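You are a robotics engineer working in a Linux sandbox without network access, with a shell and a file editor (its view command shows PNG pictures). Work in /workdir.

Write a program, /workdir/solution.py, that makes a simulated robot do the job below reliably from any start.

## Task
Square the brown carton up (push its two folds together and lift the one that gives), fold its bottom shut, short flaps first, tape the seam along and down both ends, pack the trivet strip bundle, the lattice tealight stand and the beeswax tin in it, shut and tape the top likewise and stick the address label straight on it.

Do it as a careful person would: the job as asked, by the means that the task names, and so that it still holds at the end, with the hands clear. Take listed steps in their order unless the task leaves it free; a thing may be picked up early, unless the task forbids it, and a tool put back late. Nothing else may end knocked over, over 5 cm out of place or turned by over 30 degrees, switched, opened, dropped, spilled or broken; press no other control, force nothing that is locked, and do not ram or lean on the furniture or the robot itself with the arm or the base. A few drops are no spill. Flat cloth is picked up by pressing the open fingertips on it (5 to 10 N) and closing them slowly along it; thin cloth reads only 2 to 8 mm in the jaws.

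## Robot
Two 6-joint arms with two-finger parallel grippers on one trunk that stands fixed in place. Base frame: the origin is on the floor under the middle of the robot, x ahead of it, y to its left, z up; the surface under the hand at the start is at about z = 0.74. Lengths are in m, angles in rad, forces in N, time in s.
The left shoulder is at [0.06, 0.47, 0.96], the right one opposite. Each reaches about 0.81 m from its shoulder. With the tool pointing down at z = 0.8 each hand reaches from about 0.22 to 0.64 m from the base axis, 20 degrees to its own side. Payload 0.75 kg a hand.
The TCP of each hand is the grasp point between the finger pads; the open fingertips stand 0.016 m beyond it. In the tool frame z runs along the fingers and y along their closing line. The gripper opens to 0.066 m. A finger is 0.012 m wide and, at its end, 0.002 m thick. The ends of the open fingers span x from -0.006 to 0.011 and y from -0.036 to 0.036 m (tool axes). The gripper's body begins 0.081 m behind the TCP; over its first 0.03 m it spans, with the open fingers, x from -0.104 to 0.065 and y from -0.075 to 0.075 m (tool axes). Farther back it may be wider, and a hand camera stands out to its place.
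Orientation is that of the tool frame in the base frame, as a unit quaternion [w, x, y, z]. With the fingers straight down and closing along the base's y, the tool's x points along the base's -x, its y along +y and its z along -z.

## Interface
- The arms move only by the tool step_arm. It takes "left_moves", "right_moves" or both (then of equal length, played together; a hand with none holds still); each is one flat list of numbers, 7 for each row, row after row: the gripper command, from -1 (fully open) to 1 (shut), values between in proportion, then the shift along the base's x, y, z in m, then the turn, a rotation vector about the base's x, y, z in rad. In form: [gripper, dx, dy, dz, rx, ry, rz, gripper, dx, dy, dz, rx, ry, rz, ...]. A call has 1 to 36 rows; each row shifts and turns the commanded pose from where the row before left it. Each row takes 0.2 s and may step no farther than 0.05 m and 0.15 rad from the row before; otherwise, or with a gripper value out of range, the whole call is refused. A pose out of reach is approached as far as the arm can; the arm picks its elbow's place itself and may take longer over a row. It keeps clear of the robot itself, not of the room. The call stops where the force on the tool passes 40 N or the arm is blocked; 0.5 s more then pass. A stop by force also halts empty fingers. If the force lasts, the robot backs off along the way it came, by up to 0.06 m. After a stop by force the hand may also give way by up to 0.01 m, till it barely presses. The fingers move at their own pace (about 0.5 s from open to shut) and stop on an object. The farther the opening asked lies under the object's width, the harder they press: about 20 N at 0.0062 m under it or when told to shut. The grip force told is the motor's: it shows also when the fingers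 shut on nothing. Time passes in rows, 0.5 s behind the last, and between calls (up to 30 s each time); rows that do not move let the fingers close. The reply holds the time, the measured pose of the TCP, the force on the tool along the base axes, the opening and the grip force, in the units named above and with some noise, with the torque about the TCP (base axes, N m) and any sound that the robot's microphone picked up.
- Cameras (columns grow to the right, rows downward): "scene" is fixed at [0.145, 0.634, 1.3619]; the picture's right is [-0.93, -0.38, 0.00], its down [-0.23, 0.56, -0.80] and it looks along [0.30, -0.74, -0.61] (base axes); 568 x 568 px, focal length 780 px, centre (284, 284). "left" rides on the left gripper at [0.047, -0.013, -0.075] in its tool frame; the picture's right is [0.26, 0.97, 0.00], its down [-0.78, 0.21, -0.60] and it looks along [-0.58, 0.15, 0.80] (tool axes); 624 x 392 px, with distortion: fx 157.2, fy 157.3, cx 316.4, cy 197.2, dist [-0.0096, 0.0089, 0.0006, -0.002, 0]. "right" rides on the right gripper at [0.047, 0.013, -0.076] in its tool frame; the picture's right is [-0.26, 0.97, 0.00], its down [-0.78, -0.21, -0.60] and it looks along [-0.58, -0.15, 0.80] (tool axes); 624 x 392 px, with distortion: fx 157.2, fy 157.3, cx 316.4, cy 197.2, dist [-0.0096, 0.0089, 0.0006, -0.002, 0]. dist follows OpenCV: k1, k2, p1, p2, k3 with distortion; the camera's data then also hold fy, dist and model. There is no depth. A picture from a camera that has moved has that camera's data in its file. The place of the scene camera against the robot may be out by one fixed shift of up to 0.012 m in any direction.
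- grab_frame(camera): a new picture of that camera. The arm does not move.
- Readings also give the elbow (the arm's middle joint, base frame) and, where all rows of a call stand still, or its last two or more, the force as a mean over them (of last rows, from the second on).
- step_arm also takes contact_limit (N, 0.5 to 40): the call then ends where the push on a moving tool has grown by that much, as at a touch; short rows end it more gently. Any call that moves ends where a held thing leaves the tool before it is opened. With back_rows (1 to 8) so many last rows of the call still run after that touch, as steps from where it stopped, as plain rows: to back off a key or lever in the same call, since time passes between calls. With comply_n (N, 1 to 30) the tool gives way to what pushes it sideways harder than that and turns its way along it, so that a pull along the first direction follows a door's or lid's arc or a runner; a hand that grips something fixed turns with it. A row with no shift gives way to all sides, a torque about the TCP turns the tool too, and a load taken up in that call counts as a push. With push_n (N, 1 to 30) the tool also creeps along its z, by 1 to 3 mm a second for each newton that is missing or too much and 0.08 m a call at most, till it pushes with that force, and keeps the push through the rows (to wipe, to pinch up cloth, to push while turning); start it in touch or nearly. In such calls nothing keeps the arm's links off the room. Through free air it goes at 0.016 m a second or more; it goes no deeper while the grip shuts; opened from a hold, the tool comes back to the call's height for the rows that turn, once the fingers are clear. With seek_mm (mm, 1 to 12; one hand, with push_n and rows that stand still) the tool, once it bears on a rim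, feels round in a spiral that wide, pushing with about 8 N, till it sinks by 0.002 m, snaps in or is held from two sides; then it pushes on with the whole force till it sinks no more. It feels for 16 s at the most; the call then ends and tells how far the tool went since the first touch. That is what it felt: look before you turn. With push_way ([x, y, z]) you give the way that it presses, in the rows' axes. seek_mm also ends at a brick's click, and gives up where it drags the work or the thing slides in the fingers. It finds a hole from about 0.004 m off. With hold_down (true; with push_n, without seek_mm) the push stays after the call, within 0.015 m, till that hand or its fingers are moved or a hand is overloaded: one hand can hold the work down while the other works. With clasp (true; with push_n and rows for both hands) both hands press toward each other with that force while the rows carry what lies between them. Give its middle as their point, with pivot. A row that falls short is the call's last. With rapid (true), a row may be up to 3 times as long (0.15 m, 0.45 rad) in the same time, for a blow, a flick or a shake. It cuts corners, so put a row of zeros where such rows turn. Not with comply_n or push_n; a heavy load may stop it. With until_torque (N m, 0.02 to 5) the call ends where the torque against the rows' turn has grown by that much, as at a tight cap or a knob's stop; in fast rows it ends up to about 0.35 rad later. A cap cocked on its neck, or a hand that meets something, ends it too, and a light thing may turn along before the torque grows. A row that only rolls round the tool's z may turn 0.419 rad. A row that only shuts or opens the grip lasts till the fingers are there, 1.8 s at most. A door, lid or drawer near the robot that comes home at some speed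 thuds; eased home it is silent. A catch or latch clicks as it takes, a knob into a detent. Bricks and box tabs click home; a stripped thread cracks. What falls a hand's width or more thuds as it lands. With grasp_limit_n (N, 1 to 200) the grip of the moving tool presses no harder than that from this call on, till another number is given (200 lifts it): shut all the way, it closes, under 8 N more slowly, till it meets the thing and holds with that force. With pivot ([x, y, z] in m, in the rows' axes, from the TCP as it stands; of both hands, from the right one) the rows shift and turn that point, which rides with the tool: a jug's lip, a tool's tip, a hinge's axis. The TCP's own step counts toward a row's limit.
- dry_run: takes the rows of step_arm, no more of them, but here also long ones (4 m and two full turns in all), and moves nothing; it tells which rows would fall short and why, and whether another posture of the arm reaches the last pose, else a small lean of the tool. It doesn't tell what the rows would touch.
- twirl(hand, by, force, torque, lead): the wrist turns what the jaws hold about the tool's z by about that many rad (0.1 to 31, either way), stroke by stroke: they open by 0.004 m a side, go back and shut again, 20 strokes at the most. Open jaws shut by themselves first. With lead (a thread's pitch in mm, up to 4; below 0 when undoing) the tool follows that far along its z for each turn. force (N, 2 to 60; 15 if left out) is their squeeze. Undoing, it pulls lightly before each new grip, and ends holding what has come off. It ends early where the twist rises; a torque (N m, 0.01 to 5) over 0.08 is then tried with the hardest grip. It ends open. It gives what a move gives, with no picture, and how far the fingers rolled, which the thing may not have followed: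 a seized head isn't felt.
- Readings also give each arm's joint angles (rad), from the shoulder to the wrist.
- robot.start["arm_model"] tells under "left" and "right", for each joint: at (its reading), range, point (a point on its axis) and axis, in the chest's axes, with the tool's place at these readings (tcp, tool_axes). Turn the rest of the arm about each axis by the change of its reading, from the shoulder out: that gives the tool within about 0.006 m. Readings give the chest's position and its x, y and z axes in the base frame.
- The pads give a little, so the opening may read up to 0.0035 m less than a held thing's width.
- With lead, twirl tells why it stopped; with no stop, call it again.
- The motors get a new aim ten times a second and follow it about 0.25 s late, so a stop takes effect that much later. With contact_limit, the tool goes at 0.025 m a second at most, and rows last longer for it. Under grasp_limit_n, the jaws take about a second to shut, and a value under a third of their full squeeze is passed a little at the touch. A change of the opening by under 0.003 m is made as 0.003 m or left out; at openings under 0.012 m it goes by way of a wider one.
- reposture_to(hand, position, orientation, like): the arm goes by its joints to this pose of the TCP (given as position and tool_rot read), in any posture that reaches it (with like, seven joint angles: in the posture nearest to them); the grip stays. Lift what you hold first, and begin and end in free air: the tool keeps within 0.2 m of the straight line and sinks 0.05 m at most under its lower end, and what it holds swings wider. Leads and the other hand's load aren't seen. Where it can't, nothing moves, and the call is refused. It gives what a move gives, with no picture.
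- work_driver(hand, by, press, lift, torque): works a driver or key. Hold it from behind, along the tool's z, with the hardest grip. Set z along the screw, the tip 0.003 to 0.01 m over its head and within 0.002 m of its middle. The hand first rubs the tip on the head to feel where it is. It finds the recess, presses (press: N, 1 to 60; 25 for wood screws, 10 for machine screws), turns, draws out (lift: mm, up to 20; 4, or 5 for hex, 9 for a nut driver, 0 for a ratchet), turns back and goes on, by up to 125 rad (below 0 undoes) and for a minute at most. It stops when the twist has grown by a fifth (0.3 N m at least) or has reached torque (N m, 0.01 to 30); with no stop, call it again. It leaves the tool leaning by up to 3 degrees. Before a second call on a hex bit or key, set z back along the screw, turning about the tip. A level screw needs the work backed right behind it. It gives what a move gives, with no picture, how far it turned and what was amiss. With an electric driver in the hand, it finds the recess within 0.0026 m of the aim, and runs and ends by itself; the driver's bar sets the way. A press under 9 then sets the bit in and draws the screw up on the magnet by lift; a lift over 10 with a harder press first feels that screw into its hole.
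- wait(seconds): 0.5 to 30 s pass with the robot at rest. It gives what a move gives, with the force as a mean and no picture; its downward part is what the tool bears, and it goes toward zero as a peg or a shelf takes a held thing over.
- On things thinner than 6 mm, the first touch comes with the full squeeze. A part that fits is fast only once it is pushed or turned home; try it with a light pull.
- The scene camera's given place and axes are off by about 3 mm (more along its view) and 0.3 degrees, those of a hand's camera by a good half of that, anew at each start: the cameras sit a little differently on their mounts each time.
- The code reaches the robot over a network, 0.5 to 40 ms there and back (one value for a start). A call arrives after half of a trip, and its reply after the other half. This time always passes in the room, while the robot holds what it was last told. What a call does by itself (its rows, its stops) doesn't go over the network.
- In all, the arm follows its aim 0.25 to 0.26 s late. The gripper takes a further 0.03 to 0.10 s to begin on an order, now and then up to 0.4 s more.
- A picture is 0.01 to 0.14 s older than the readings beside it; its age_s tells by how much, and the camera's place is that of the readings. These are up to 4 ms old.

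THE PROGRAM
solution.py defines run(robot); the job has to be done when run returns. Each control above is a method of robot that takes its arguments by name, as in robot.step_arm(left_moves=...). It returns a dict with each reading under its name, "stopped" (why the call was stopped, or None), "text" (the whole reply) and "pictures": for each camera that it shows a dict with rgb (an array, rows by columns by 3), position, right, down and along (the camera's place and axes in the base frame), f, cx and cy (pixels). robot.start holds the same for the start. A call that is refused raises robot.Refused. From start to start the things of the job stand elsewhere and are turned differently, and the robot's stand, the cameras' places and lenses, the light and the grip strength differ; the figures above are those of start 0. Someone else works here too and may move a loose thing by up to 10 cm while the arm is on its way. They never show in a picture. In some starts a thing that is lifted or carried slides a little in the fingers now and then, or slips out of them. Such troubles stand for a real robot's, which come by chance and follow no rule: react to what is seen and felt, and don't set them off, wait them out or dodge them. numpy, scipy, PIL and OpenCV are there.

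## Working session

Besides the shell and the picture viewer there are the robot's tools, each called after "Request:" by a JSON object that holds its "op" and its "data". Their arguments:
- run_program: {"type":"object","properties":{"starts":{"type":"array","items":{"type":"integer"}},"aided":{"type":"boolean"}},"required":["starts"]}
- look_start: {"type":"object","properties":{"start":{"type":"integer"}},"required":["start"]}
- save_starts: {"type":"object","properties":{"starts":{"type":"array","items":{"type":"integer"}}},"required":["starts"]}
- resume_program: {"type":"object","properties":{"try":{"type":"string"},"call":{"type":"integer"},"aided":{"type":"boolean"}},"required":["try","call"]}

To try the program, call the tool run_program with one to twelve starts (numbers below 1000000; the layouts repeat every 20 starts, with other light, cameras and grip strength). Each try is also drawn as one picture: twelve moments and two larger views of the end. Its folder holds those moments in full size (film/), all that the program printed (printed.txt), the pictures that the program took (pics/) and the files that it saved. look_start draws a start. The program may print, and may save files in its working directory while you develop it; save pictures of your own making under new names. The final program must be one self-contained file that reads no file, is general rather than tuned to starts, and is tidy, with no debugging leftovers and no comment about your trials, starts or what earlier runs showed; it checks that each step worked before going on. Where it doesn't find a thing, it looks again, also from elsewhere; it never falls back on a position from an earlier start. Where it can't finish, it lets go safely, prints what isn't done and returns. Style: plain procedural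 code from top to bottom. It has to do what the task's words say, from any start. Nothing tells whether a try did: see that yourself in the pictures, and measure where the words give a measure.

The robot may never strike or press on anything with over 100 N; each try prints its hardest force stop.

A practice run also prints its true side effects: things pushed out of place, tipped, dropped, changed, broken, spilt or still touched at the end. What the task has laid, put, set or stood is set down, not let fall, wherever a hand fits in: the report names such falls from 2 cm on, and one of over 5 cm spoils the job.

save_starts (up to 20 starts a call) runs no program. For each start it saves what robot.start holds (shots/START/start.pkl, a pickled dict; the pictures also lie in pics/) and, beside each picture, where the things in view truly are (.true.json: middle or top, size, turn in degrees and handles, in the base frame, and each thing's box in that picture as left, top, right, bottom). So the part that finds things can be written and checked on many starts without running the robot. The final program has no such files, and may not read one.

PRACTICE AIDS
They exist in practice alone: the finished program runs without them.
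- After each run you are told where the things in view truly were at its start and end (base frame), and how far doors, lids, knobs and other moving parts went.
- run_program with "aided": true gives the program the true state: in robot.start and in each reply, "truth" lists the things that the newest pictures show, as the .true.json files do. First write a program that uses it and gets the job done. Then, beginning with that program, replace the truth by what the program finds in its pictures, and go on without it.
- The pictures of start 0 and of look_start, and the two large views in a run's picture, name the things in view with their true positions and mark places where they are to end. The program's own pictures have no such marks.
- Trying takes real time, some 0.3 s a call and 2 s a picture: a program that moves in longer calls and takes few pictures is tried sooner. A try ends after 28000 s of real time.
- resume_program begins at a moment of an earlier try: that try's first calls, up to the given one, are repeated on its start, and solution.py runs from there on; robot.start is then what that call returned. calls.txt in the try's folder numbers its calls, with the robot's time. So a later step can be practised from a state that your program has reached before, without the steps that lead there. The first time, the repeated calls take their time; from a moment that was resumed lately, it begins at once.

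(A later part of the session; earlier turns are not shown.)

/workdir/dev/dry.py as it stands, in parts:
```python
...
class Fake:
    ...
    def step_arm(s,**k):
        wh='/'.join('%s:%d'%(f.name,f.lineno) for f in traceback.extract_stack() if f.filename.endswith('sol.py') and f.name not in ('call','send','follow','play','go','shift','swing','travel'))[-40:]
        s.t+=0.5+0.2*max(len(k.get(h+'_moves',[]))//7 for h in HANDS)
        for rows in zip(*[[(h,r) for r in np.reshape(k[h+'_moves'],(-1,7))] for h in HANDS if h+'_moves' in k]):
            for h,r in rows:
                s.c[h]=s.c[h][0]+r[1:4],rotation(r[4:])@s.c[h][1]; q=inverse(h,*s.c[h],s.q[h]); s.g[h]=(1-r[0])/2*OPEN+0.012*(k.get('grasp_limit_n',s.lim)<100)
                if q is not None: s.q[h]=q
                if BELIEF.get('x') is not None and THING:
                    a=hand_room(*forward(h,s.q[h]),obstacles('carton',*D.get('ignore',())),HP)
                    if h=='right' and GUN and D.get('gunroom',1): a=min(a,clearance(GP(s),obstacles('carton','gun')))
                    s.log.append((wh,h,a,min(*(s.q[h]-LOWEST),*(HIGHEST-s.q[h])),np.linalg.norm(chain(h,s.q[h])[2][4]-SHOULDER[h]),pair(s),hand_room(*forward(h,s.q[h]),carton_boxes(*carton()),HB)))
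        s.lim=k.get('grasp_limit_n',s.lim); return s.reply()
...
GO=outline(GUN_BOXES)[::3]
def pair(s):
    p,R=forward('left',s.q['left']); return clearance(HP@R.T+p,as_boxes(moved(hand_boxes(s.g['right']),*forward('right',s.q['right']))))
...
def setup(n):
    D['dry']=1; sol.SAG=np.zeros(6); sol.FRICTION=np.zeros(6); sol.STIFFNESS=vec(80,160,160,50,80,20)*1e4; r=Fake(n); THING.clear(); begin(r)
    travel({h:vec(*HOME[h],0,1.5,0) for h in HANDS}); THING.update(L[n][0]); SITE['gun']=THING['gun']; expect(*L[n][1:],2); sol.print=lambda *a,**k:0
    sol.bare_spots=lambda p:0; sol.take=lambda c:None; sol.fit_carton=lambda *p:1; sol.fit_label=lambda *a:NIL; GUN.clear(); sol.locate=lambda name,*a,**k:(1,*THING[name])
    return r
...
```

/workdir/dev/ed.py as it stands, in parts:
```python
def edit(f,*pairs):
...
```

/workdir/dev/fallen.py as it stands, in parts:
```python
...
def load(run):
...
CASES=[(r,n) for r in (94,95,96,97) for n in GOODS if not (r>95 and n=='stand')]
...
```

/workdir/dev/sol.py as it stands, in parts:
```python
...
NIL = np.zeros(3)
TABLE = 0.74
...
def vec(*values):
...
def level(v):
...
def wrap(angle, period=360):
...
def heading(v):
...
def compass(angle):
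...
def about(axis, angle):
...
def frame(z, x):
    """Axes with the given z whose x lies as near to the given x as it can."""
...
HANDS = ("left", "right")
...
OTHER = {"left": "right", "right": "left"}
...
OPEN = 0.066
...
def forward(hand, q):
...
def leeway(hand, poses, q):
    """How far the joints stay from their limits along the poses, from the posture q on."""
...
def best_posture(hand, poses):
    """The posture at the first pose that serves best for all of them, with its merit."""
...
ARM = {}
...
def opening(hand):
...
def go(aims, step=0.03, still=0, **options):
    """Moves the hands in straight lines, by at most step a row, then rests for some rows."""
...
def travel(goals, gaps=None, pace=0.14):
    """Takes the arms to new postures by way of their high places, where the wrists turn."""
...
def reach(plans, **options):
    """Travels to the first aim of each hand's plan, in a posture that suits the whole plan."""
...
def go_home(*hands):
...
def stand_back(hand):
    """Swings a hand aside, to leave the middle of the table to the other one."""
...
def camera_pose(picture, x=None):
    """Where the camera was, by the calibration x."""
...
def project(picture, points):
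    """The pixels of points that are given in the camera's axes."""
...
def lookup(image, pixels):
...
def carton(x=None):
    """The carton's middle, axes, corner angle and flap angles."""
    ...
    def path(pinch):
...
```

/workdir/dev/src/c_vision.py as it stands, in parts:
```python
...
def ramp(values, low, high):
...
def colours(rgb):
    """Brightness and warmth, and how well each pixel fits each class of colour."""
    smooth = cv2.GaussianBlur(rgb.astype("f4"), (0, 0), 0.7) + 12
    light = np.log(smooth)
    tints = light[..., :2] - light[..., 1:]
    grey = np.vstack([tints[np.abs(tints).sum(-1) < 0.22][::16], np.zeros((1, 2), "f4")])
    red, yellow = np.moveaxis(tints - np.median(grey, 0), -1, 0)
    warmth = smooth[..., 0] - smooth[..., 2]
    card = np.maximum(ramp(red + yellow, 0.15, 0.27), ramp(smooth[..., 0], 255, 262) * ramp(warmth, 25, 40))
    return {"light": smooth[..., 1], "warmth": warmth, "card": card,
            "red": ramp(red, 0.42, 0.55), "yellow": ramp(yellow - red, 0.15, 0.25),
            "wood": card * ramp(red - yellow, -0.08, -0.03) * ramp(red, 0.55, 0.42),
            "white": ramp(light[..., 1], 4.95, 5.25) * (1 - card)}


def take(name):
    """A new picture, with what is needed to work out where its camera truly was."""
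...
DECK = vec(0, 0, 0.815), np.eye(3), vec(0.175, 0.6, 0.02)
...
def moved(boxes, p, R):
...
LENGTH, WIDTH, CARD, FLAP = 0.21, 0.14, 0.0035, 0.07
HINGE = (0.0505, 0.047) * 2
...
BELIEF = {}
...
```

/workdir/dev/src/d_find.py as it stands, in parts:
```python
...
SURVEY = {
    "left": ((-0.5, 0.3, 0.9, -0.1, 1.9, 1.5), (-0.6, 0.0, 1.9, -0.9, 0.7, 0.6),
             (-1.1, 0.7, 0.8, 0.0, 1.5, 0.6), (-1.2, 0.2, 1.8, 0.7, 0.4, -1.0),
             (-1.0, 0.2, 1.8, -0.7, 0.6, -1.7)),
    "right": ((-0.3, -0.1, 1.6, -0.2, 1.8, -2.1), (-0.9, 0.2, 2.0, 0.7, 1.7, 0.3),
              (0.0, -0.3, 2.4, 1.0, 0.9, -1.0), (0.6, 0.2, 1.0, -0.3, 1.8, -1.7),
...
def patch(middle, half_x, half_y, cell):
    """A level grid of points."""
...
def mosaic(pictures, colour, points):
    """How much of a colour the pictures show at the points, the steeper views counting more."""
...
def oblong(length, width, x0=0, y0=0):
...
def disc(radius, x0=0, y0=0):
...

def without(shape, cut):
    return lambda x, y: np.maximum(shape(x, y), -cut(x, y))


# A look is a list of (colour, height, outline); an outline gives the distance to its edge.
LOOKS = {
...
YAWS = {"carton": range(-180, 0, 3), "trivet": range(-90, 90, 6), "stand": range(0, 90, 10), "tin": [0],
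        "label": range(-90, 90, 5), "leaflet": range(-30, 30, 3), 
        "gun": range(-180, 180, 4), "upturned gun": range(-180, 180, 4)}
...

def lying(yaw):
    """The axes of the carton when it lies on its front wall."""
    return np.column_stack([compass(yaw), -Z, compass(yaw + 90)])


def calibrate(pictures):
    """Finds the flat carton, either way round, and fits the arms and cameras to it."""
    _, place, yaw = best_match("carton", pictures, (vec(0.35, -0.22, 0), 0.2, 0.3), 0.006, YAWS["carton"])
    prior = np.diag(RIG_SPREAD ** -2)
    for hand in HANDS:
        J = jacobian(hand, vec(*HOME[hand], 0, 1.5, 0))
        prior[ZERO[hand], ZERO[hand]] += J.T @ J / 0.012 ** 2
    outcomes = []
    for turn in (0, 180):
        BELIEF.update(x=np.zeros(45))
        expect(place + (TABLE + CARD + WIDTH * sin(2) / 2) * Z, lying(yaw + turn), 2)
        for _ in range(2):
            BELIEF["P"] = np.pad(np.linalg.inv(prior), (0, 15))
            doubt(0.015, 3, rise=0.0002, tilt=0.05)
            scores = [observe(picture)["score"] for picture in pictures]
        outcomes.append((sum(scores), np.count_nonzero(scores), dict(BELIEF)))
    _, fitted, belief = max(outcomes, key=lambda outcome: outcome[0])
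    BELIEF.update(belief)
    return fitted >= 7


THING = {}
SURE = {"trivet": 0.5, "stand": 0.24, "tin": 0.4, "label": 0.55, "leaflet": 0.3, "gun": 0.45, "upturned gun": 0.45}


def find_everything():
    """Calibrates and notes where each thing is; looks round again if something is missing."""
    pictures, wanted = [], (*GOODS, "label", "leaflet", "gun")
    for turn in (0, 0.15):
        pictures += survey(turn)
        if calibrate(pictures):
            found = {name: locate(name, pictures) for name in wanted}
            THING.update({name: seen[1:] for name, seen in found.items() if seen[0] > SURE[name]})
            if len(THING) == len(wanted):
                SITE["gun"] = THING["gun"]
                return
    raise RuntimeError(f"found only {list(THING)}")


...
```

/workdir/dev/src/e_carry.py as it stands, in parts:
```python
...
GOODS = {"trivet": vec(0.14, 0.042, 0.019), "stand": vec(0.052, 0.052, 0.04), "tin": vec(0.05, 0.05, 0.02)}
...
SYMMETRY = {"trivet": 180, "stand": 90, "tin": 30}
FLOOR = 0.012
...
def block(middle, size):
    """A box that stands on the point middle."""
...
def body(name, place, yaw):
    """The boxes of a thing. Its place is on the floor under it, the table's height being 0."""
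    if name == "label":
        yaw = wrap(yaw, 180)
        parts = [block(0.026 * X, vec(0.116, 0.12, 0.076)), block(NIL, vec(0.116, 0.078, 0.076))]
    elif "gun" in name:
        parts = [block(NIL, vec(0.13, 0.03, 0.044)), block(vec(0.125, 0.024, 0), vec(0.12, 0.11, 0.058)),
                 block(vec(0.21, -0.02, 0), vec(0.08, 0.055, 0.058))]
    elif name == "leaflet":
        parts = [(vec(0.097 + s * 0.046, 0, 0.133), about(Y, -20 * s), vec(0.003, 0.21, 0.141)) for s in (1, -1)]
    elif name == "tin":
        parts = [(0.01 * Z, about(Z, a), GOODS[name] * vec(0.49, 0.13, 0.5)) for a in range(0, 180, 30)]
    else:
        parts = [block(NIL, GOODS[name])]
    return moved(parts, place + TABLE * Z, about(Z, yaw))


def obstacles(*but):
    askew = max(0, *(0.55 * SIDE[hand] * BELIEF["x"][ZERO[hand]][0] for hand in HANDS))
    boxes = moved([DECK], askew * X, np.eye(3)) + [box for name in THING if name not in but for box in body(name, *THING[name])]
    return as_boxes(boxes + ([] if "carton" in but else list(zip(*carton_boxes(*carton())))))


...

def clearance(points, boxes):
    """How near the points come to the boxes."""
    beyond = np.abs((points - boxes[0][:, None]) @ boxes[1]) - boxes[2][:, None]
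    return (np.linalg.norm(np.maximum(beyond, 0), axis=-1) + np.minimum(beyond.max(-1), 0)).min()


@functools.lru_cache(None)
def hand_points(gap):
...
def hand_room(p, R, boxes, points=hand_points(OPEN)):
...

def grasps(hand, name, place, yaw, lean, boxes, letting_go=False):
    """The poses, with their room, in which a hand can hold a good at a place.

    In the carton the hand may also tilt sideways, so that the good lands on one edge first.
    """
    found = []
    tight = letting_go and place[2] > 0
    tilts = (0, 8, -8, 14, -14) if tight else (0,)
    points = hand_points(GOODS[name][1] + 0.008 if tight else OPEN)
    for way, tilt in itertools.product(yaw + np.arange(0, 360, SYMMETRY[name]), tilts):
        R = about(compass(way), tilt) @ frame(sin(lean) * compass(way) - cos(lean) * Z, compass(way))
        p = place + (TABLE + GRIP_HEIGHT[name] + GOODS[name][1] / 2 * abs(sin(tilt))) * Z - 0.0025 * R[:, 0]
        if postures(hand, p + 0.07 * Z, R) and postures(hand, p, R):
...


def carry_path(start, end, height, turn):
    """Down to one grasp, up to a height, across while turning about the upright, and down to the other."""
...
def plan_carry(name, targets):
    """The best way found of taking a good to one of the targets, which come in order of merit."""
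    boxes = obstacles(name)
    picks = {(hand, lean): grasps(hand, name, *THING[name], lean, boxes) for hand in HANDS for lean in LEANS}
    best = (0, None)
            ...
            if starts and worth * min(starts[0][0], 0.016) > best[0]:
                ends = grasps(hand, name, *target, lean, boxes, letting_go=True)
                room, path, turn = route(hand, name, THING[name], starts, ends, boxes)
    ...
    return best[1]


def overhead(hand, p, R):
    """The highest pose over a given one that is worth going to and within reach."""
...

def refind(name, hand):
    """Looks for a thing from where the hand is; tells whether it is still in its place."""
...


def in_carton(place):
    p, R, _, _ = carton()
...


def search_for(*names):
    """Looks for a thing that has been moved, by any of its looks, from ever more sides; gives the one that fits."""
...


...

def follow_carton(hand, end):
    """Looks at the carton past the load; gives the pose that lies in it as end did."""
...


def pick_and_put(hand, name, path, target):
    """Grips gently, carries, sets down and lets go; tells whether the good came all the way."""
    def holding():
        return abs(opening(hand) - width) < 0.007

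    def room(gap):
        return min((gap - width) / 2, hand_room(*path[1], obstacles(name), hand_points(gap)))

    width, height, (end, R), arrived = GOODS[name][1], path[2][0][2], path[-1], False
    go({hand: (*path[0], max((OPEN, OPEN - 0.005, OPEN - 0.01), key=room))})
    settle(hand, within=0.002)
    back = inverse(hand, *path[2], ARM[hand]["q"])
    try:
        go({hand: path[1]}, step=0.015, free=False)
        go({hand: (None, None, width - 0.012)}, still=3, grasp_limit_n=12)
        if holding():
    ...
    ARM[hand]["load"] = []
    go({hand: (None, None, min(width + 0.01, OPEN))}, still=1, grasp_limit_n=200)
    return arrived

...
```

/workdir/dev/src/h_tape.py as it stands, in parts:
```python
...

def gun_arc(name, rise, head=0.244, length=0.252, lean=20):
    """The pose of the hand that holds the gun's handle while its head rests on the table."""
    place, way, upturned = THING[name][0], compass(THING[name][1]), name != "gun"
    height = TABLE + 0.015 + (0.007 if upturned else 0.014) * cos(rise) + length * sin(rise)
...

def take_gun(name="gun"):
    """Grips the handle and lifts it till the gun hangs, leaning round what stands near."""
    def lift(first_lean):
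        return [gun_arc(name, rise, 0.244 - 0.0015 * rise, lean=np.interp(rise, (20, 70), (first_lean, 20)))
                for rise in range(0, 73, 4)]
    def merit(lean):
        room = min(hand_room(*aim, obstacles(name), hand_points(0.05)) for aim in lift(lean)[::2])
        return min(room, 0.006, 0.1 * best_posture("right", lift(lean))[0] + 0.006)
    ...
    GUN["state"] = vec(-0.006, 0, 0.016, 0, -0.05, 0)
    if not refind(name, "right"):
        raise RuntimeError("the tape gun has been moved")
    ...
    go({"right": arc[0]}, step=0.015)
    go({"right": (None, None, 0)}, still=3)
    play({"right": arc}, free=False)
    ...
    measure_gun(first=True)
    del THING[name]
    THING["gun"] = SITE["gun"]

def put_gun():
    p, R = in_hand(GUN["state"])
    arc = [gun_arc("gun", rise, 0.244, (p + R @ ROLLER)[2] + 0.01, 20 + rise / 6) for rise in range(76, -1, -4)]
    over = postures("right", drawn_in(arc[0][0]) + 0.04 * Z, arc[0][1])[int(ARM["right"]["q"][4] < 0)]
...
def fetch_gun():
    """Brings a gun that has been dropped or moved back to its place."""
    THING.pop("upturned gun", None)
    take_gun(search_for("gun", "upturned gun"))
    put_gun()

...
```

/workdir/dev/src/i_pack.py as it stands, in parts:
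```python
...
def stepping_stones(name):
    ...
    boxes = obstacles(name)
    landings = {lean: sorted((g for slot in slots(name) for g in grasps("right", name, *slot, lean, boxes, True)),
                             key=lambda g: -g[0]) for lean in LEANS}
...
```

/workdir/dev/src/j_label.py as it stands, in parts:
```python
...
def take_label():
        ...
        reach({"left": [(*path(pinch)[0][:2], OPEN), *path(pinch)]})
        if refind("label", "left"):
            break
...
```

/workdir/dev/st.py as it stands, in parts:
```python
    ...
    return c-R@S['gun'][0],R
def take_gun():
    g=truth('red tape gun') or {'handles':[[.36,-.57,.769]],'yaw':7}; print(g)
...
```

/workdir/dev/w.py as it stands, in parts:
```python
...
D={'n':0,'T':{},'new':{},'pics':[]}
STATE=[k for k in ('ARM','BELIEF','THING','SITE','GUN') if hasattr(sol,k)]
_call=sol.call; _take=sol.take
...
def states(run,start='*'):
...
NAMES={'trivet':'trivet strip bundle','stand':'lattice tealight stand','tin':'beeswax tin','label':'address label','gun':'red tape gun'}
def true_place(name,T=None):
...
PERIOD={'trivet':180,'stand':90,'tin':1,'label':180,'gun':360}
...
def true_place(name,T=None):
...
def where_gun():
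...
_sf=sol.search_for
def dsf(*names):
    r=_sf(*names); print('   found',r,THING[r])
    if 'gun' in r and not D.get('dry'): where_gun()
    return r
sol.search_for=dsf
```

View /tmp/a.png

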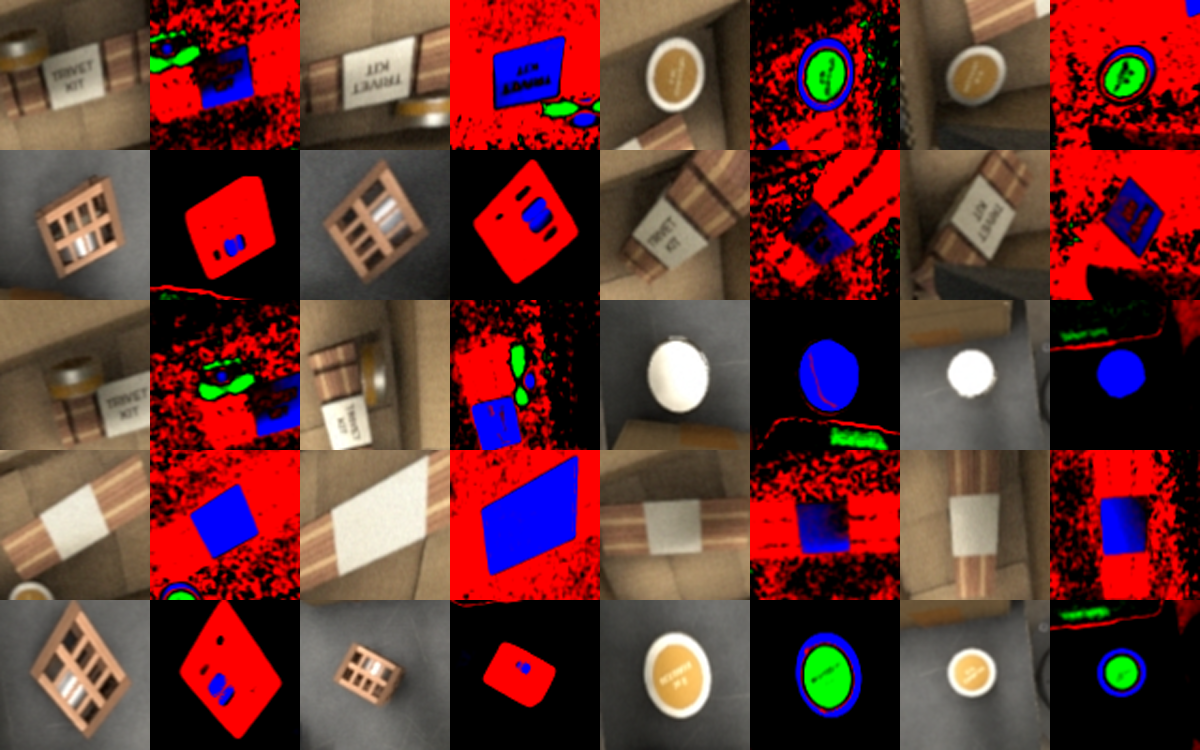

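```bash
cd /workdir; cat > /tmp/t2.py <<'E'
import sys; sys.path.insert(0,'/workdir/dev')
from fallen import *
def tints(rgb):
    smooth = cv2.GaussianBlur(rgb.astype("f4"), (0, 0), 0.7) + 12
    light = np.log(smooth); t = light[..., :2] - light[..., 1:]
    grey = np.vstack([t[np.abs(t).sum(-1) < 0.22][::16], np.zeros((1, 2), "f4")])
    red, yellow = np.moveaxis(t - np.median(grey, 0), -1, 0); return red,yellow,light[...,1]
for r in (94,97):
    P=load(r); c,yaw=true_place('trivet')
    for i in (0,3,5,6,7,8,9,10):
        p=P[i]; eye,ax=camera_pose(p); red,yel,L=tints(p['rgb']); hue=red-yel
        def at(pts,img): return lookup(img.astype('f4'),project(p,(pts-eye)@ax))
        wood=np.array([c+0.01*Z+a*compass(yaw)+b*compass(yaw+90) for a in (-.06,-.05,-.035,.035,.05,.06) for b in np.linspace(-.015,.015,7)])
        band=np.array([c+0.01*Z+a*compass(yaw)+b*compass(yaw+90) for a in (-.018,.018) for b in np.linspace(-.015,.015,7)])
        q=carton()[0]; floor=np.array([level(q)+vec(a,b,0.747) for a in (.03,.04,.05) for b in np.linspace(-.08,.08,9)])
        f=lambda v:np.percentile(v,[20,50,80]).round(2)
        print(r,i,'card all',f(hue[p['card']>.9]),'floor',f(at(floor,hue)),'wood',f(at(wood,hue)),'band L',f(at(band,L))[1],'sat',f(at(band,red+yel))[1],'floor L',f(at(floor,L))[1],'sat',f(at(floor,red+yel))[1])
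E
python3 /tmp/t2.py; cat dev/sreg.py | head -50
```

```text
94 0 card all [-0.2  -0.1  -0.07] floor [-0.11 -0.07 -0.06] wood [-0.12 -0.07  0.01] band L 5.04 sat 0.29 floor L 5.17 sat 0.42
94 3 card all [-0.11 -0.06  0.03] floor [-0.13 -0.07 -0.05] wood [-0.13 -0.1   0.02] band L 4.61 sat 0.45 floor L 5.06 sat 0.4
94 5 card all [-0.12 -0.1  -0.08] floor [-0.14 -0.1  -0.08] wood [-0.15 -0.1  -0.01] band L 4.56 sat 0.47 floor L 4.98 sat 0.45
94 6 card all [-0.31 -0.1  -0.07] floor [-0.09 -0.08 -0.07] wood [-0.01  0.01  0.05] band L 5.51 sat 0.04 floor L 4.98 sat 0.4
94 7 card all [-0.12 -0.06 -0.04] floor [-0.06 -0.05 -0.04] wood [0.02 0.06 0.11] band L 5.25 sat 0.12 floor L 5.06 sat 0.39
94 8 card all [-0.11 -0.08 -0.04] floor [-0.08 -0.07 -0.06] wood [-0.    0.05  0.08] band L 5.11 sat 0.14 floor L 4.92 sat 0.42
94 9 card all [-0.12 -0.04 -0.01] floor [-0.04 -0.03 -0.02] wood [0.03 0.08 0.12] band L 5.28 sat 0.1 floor L 5.05 sat 0.38
94 10 card all [-0.2  -0.07 -0.02] floor [-0.03 -0.01 -0.01] wood [-0.07 -0.04  0.04] band L 5.51 sat 0.03 floor L 5.06 sat 0.37
97 0 card all [-0.2  -0.11 -0.07] floor [-0.12 -0.07 -0.06] wood [-0.06 -0.01  0.03] band L 5.59 sat -0.02 floor L 5.25 sat 0.41
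97 3 card all [-0.12 -0.06  0.02] floor [-0.13 -0.07 -0.05] wood [-0.14 -0.06  0.02] band L 5.58 sat -0.03 floor L 5.12 sat 0.41
97 5 card all [-0.13 -0.1  -0.08] floor [-0.15 -0.09 -0.08] wood [-0.14 -0.05  0.02] band L 5.59 sat -0.01 floor L 5.06 sat 0.45
97 6 card all [-0.31 -0.1  -0.07] floor [-0.1  -0.08 -0.07] wood [-0.1  -0.04  0.01] band L 5.58 sat 0.04 floor L 5.03 sat 0.41
97 7 card all [-0.11 -0.06 -0.04] floor [-0.07 -0.05 -0.04] wood [-0.01  0.05  0.1 ] band L 5.09 sat 0.14 floor L 5.02 sat 0.4
97 8 card all [-0.11 -0.08 -0.04] floor [-0.08 -0.07 -0.05] wood [-0.02  0.03  0.08] band L 5.09 sat 0.16 floor L 4.95 sat 0.42
97 9 card all [-0.13 -0.04 -0.01] floor [-0.04 -0.03 -0.02] wood [0.02 0.08 0.13] band L 5.39 sat 0.09 floor L 4.99 sat 0.38
97 10 card all [-0.1  -0.07 -0.05] floor [-0.07 -0.07 -0.06] wood [-0.01  0.03  0.07] band L 5.18 sat 0.15 floor L 4.98 sat 0.41
"""offline check of locate() on all stored surveys"""
import sys; sys.path.insert(0,'/workdir/dev')
from w import *
import json, w
from multiprocessing import Pool
def pictures(run,st,lo=0,hi=10**9,S=None):
    d='/workdir/runs/%03d_start%s'%(run,st); S=S or states(run,st)
    ns=[int(l.split()[0]) for l in open(d+'/calls.txt') if 'grab_frame' in l]
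    fs=[f for f in sorted(glob.glob(d+'/pics/*.png'),key=lambda f:int(os.path.basename(f).split('_')[0])) if not os.path.basename(f).startswith('000')]
    out=[]
    for n,f in zip(ns,fs):
        if lo<=n<=hi:
            shot=json.load(open(f[:-3]+'json')); shot['rgb']=cv2.imread(f)[...,::-1].copy(); cam=f.split('_')[-1][:-4]
            LINK['reading']=S[n]['reading']; ARM.update(S[n]['ARM']); [ARM[h].setdefault('load',[]) for h in HANDS]
            c=sol.call; sol.call=lambda *a,**k:{'pictures':{cam:shot}}; out.append({**w._take(cam),'n':n}); sol.call=c
    return out
def surveyed(run,st):
    S=states(run,st); n=min(k for k in S if len(S[k]['THING'])>=6)
    s=S[n]; BELIEF.update(s['BELIEF']); D['T']=dict(s['T']); THING.update(s['THING']); align_quiet()
    return pictures(run,st,0,n,S)
def align_quiet():
    import io,contextlib
    with contextlib.redirect_stdout(io.StringIO()): align()
CASES=[(int(os.path.basename(d)[:3]),d.split('start')[1]) for d in sorted(glob.glob('/workdir/runs/08[5-7]_*'))]
```

```bash
cd /workdir; python3 - <<'E'
import sys; sys.path.insert(0,'/workdir/dev')
from ed import edit
edit('c_vision.py',
('''    return {"light": smooth[..., 1], "warmth"''','''    pinkness = red - yellow - np.median(np.r_[(red - yellow)[card > 0.9][::16], np.full(500, -0.1)])
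    return {"light": smooth[..., 1], "warmth"'''),
('''card * ramp(red - yellow, -0.08, -0.03) * ramp''','''card * ramp(pinkness, 0.02, 0.07) * ramp'''))
edit('d_find.py',
(('# A look is a list','def lying('),'''# A look has the merit from which a match is sure, its extent, the headings to try and a list
# of (colour, height, outline); an outline gives the distance to its edge.
LOOKS = {
    "carton": (0, 0.24, range(-180, 0, 3), [("card", 0.005, oblong(LENGTH + WIDTH, 2 * (HINGE[0] + FLAP)))]),
    "trivet": (0.5, 0.09, range(-90, 90, 6), [("wood", 0.019, pair(oblong(0.046, 0.042, 0.047))),
                                              ("white", 0.019, oblong(0.048, 0.042))]),
    "fallen trivet": (0.4, 0.09, range(-90, 90, 6), [("wood", 0.038, pair(oblong(0.046, 0.022, 0.047))),
                                                     ("white", 0.038, oblong(0.048, 0.022))]),
    "stand": (0.24, 0.05, range(0, 90, 10), [("white", 0.022, disc(0.018))] + [
        ("wood", height, without(oblong(0.052, 0.052), oblong(0.04, 0.04))) for height in (0.004, 0.038)]),
    "fallen stand": (0.45, 0.05, range(-90, 90, 10), [("wood", height, oblong(0.054, 0.046))
                                                      for height in (0.01, 0.046)]),
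    "tin": (0.4, 0.035, [0], [("yellow", 0.02, disc(0.02))]),
    "fallen tin": (0.55, 0.04, [0], [("white", 0.02, disc(0.025))]),
    "label": (0.55, 0.085, range(-90, 90, 5), [("white", 0.075, oblong(0.114, 0.076))]),
    "leaflet": (0.3, 0.24, range(-30, 30, 3), [("white", 0.005, oblong(0.03, 0.42, 0.015))]),
    "gun": (0.45, 0.2, range(-180, 180, 4), [("red", 0.04, oblong(0.12, 0.022)),
                                             ("red", 0.054, disc(0.035, 0.13, 0.024))]),
    "fallen gun": (0.45, 0.2, range(-180, 180, 4), [
        ("red", 0.033, oblong(0.12, 0.022)),
        ("card", 0.04, without(disc(0.055, 0.13, -0.024), oblong(0.2, 0.08, 0.13)))])}
TABLE_TOP = vec(0.44, -0.22, 0), 0.34, 0.68


def best_match(look, pictures, area, cell, yaws, taken=None):
    """How well, where and at which heading a look best fits within an area, outside the taken boxes."""
    _, extent, _, layers = LOOKS[look]
    grid = patch(area[0], area[1] + extent, area[2] + extent, cell) + (TABLE + area[0][2]) * Z
    inside_area = (np.abs(grid - area[0])[..., :2] <= area[1:]).all(-1)
    if taken:
        inside_area[inside_area] = distances(grid[inside_area] + 0.01 * Z, taken) > 0.01
    views = [mosaic(pictures, colour, grid + height * Z) for colour, height, _ in layers]
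    found = []
    for yaw in yaws:
        x, y, _ = np.moveaxis(patch(NIL, extent, extent, cell) @ about(Z, yaw), -1, 0)
        merit = 0
        for view, (_, _, shape) in zip(views, layers):
            inside = ramp(shape(x, y), cell / 2, -cell / 2)
            border = (shape(x, y) < 0.006 + 0.1 * extent) - inside
            kernel = inside / inside.sum() - (0.5 if look == "carton" else 1) * border / border.sum()
            merit = merit + inside_area * cv2.filter2D(view, -1, kernel) / len(views)
        found.append((merit.max(), yaw, np.unravel_index(merit.argmax(), merit.shape)))
    merit, yaw, cell = max(found)
    return merit, grid[cell] - TABLE * Z, yaw


def locate(look, pictures, area=TABLE_TOP, taken=None):
    """How sure it is that the pictures show a look (1 will do), and its place and heading."""
    sure, _, yaws, _ = LOOKS[look]
    _, place, yaw = best_match(look, pictures, area, 0.004, yaws, taken)
    finer = yaw + np.arange(-6, 7) if len(yaws) > 1 else yaws
    merit, place, yaw = best_match(look, pictures, (place, 0.006, 0.006), 0.001, finer, taken)
    return merit / sure, place * (1, 1, area[0][2] > 0), yaw


'''),
('''def without(shape, cut):''','''def pair(shape):
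    return lambda x, y: shape(np.abs(x), y)


def without(shape, cut):'''),
('''0.006, YAWS["carton"])''','''0.006, LOOKS["carton"][2])'''),
(('THING = {}','def find_everything'),'''THING = {}
FALLEN = set()


'''),
('''if seen[0] > SURE[name]})''','''if seen[0] > 1})'''))
edit('e_carry.py',
('''    elif "gun" in name:
        parts = [block(NIL, vec(0.13, 0.03, 0.044)), block(vec(0.125, 0.024, 0), vec(0.12, 0.11, 0.058)),
                 block(vec(0.21, -0.02, 0), vec(0.08, 0.055, 0.058))]''','''    elif name == "gun":
        left = -Y if name in FALLEN else Y
        parts = [block(NIL, vec(0.13, 0.03, 0.044)), block(0.125 * X + 0.024 * left, vec(0.12, 0.11, 0.058)),
                 block(0.21 * X - 0.02 * left, vec(0.08, 0.055, 0.058))]'''),
('''    boxes = moved([DECK], askew * X, np.eye(3)) + [box for name in THING if name not in but for box in body(name, *THING[name])]
''','''    boxes = moved([DECK], askew * X, np.eye(3))
    boxes += [box for name in THING if name not in but for box in body(name, *THING[name])]
'''),
(('def clearance(','@functools'),'''def distances(points, boxes):
    """How near each of the points comes to the boxes."""
    beyond = np.abs((points - boxes[0][:, None]) @ boxes[1]) - boxes[2][:, None]
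    return (np.linalg.norm(np.maximum(beyond, 0), axis=-1) + np.minimum(beyond.max(-1), 0)).min(0)


def clearance(points, boxes):
    return distances(points, boxes).min()


'''),
('lean, boxes, letting_go=False):','lean, boxes):'),
('tight = letting_go and place[2] > 0','tight = place[2] > 0'),
('lean, boxes, letting_go=True)','lean, boxes)'),
(('def refind(','def in_carton('),'''def refind(name, pictures):
    """Tells whether the pictures show a thing in its place, and notes that place more exactly."""
    place, yaw = THING[name]
    sure, *seen = locate("fallen " * (name in FALLEN) + name, pictures, (place, 0.02, 0.02))
    if sure > 1 and np.linalg.norm(seen[0] - place) < 0.018:
        THING[name] = seen[0], yaw + wrap(seen[1] - yaw, SYMMETRY.get(name, 360)) * (name != "tin")
        return True
    return False


'''),
(('def search_for(','def follow_carton('),'''def search_views(near):
    """Postures from which to look for a thing, those nearest to a place first."""
    views = [(hand, vec(*q)) for hand in HANDS for q in SURVEY[hand]]
    for hand, side in itertools.product(HANDS, (X, -X)):
        merit, q = best_posture(hand, [(near + Z, frame(-Z, side))])
        views += [(hand, q)] * int(merit > 0.05)
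    views = [view for view in views if hand_room(*forward(*view), obstacles()) > 0.025]
    return sorted(views, key=lambda view: np.linalg.norm(level(forward(*view)[0]) - near))


def search_for(name):
    """Looks from ever more sides for a thing that has been moved or has fallen."""
    pictures, last = [], level(THING[name][0])
    looks = [look for look in (name, "fallen " + name) if look in LOOKS]
    for hand, q in search_views(level(carton()[0]) if in_carton(last) else last):
        stand_back(OTHER[hand])
        travel({hand: q}, {hand: OPEN})
        pictures.append(take(hand))
        go_home(hand)
        if len(pictures) > 2:
            area = (last, 0.16, 0.16) if len(pictures) < 7 else TABLE_TOP
            found = [locate(look, pictures, area, obstacles(name, "carton")) for look in looks]
            sure, place, yaw = max(found, key=lambda seen: seen[0])
            if sure > 1:
                THING[name] = place + FLOOR * in_carton(place) * Z, yaw
                (FALLEN.add if sure > found[0][0] else FALLEN.discard)(name)
                for other in GOODS:
                    refind(other, pictures)
                return
    raise RuntimeError(f"the {name} is lost")


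def jaw_gap(name, grasp):
    """The opening that leaves as much room round a good as beside the fingers, and that room."""
    width, boxes = GOODS[name][1], obstacles(name)
    return max((min((gap - width) / 2, hand_room(*grasp, boxes, hand_points(gap))), gap)
               for gap in np.arange(OPEN, width + 0.007, -0.004))[::-1]


def carry(name, find_targets):
    """Takes a good to one of the targets; tells whether any of them was within reach."""
    confirmed = False
    for _ in range(6):
        plan = plan_carry(name, find_targets())
        if not plan:
            return False
        hand, path, target = plan
        place, yaw = THING[name]
        stand_back(OTHER[hand])
        reach({hand: [(*overhead(hand, *path[0]), OPEN)] + path})
        go({hand: (*path[0], jaw_gap(name, path[1])[0] if place[2] else OPEN)})
        seen = refind(name, [take(hand)]) or confirmed
        turn = about(Z, THING[name][1] - yaw)
        start = THING[name][0] + turn @ (path[1][0] - place), turn @ path[1][1]
        path = carry_path(start, path[-1], path[2][0][2], target[1] - THING[name][1])
        fits = leeway(hand, path, ARM[hand]["q"]) > 0 and jaw_gap(name, start)[1] > 0.002
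        arrived = seen and fits and pick_and_put(hand, name, path, target)
        go({hand: overhead(hand, ARM[hand]["p"], ARM[hand]["R"])}, step=0.02)
        go_home(hand)
        if arrived:
            return True
        if fits or not seen:
            search_for(name)
            confirmed = not seen and np.linalg.norm(THING[name][0] - place) < 0.008
    raise RuntimeError(f"the {name} could not be carried")


'''),
('''        return abs(opening(hand) - width) < 0.007

    def room(gap):
        return min((gap - width) / 2, hand_room(*path[1], obstacles(name), hand_points(gap)))

    width, height, (end, R), arrived = GOODS[name][1], path[2][0][2], path[-1], False
    go({hand: (*path[0], max((OPEN, OPEN - 0.005, OPEN - 0.01), key=room))})
''','''        return np.abs(opening(hand) - GOODS[name]).min() < 0.006

    height, (end, R), arrived = path[2][0][2], path[-1], False
    go({hand: (*path[0], jaw_gap(name, path[1])[0])})
'''),
('(None, None, width - 0.012)','(None, None, 0)'),
('''    go({hand: (None, None, min(width + 0.01, OPEN))}, still=1''','''    go({hand: (None, None, min(opening(hand) + 0.011, OPEN) if arrived else OPEN)}, still=1'''))
edit('i_pack.py',('lean, boxes, True)','lean, boxes)'))
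edit('j_label.py',('refind("label", "left")','refind("label", [take("left")])'))
edit('h_tape.py',
('def gun_arc(name, rise,','def gun_arc(rise,'),
('''THING[name][0], compass(THING[name][1]), name != "gun"''','''THING["gun"][0], compass(THING["gun"][1]), "gun" in FALLEN'''),
('def take_gun(name="gun"):','def take_gun():'),
('gun_arc(name, rise, 0.244 -','gun_arc(rise, 0.244 -'),
('obstacles(name), hand_points(0.05)','obstacles("gun"), hand_points(0.05)'),
('refind(name, "right")','refind("gun", [take("right")])'),
('    del THING[name]\n','    FALLEN.discard("gun")\n'),
('gun_arc("gun", rise,','gun_arc(rise,'),
('''    THING.pop("upturned gun", None)
    take_gun(search_for("gun", "upturned gun"))
''','''    search_for("gun")
    take_gun()
'''))
E
python3 - <<'E'
s=open('/workdir/dev/w.py').read()
s=s.replace("'SITE','GUN') if","'SITE','GUN','FALLEN') if")
s=s.replace("""    r=_sf(*names); print('   found',r,THING[r])
    if 'gun' in r and not D.get('dry'): where_gun()
    return r""","""    _sf(*names); r=names[0]; t=D['T'].get(NAMES[r]); print('   found',r,THING[r][0].round(3),THING[r][1],'FALLEN'*(r in FALLEN),'truly',t and (true_place(r)[0].round(3),round(true_place(r)[1]),t['tilt']))""")
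open('/workdir/dev/w.py','w').write(s)
s=open('/workdir/dev/dry.py').read()
s=s.replace("s.g[h]=(1-r[0])/2*OPEN+0.012*(k.get('grasp_limit_n',s.lim)<100)","s.g[h]=0.045 if k.get('grasp_limit_n',s.lim)<100 else (1-r[0])/2*OPEN").replace("sol.locate=lambda name,*a,**k:(1,","sol.locate=lambda name,*a,**k:(2,").replace('def pair(s)','def hpair(s)').replace(',pair(s),',',hpair(s),')
open('/workdir/dev/dry.py','w').write(s)
E
dev/build; cat > /tmp/t3.py <<'E'
import sys; sys.path.insert(0,'/workdir/dev')
from fallen import *
from sreg import pictures
last=None
for r,n in CASES:
    if r!=last: P=load(r); last=r; base=dict(THING)
    THING.clear(); THING.update(base)
    for g in GOODS:
        c,yaw=true_place(g); THING[g]=(level(c)+FLOOR*in_carton(c)*Z,yaw)
    c,yaw=true_place(n); o='%d %s tilt %d in %d:'%(r,n,D['T'][NAMES[n]]['tilt'],in_carton(c))
    for sel in ((7,8,3),(7,8,3,5,1,2)):
        for look in (n,'fallen '+n):
            s,p,y=locate(look,[P[i] for i in sel],(level(c)+vec(0.03,-0.04,0),0.16,0.16),obstacles(n,'carton')); o+='  %.2f %s %d'%(s,((p-c)[:2]*1000).round(),wrap(y-yaw,PERIOD[n]))
        o+=' |'
    print(o)
S=states(91,49); ns=sorted(S); BELIEF.update(S[430]['BELIEF']); THING.clear(); THING.update(S[430]['THING']); D['T']=S[430]['T']; P=pictures(91,49,397,430,S); c,yaw=true_place('trivet'); print(len(P),c,yaw)
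for k in (3,len(P)):
  for look in ('trivet','fallen trivet'):
    s,p,y=locate(look,P[:k],(level(c),0.16,0.16),obstacles('trivet','carton')); print(look,'%.2f'%s,((p-c)[:2]*1000).round(),wrap(y-yaw,180))
E
python3 /tmp/t3.py
```

```text
94 trivet tilt 3 in 1:  1.14 [3. 0.] 0  1.50 [12. -2.] -1 |  1.11 [3. 0.] 0  1.44 [12. -2.] -1 |
94 stand tilt 90 in 0:  1.35 [ 6. -6.] -1  1.52 [ 3. -2.] -2 |  1.11 [ 5. -6.] -1  1.42 [ 3. -2.] 0 |
94 tin tilt 81 in 1:  0.40 [3. 1.] 0  0.07 [ -7. -14.] 0 |  0.44 [3. 4.] 0  0.09 [-10. -18.] 0 |
95 trivet tilt 180 in 1:  1.32 [ 2. -1.] 0  1.30 [10.  2.] 0 |  1.27 [ 2. -1.] 0  1.26 [10.  2.] 0 |
95 stand tilt 90 in 0:  1.31 [5. 2.] 1  1.52 [3. 0.] 0 |  1.11 [5. 2.] 1  1.50 [3. 0.] 0 |
95 tin tilt 0 in 1:  1.55 [-0.  1.] 0  0.34 [1. 0.] 0 |  1.55 [-0.  1.] 0  0.34 [1. 0.] 0 |
96 trivet tilt 57 in 1:  0.38 [-2. 13.] -5  0.54 [ 3. 10.] 1 |  0.37 [ 0. 14.] -8  0.52 [ 4. 10.] 1 |
96 tin tilt 180 in 0:  0.06 [ 30. -36.] 0  1.54 [4. 0.] 0 |  0.08 [ 35. -36.] 0  1.56 [4. 0.] 0 |
97 trivet tilt 180 in 1:  1.14 [ 2. -2.] 0  1.23 [11. -1.] 0 |  1.18 [ 2. -3.] 0  1.20 [11.  0.] 0 |
97 tin tilt 0 in 0:  1.80 [ 2. -1.] 0  0.53 [ 3. -1.] 0 |  1.61 [ 3. -1.] 0  0.43 [ 3. -1.] 0 |
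9 [0.3756 0.076  0.761 ] 134.35105742570204
trivet 1.15 [ 6. -2.] -0.351057425702038
fallen trivet 2.06 [ 2. -3.] -0.351057425702038
trivet 1.02 [ 8. -4.] -1.351057425702038
fallen trivet 2.06 [ 3. -3.] -0.351057425702038
```

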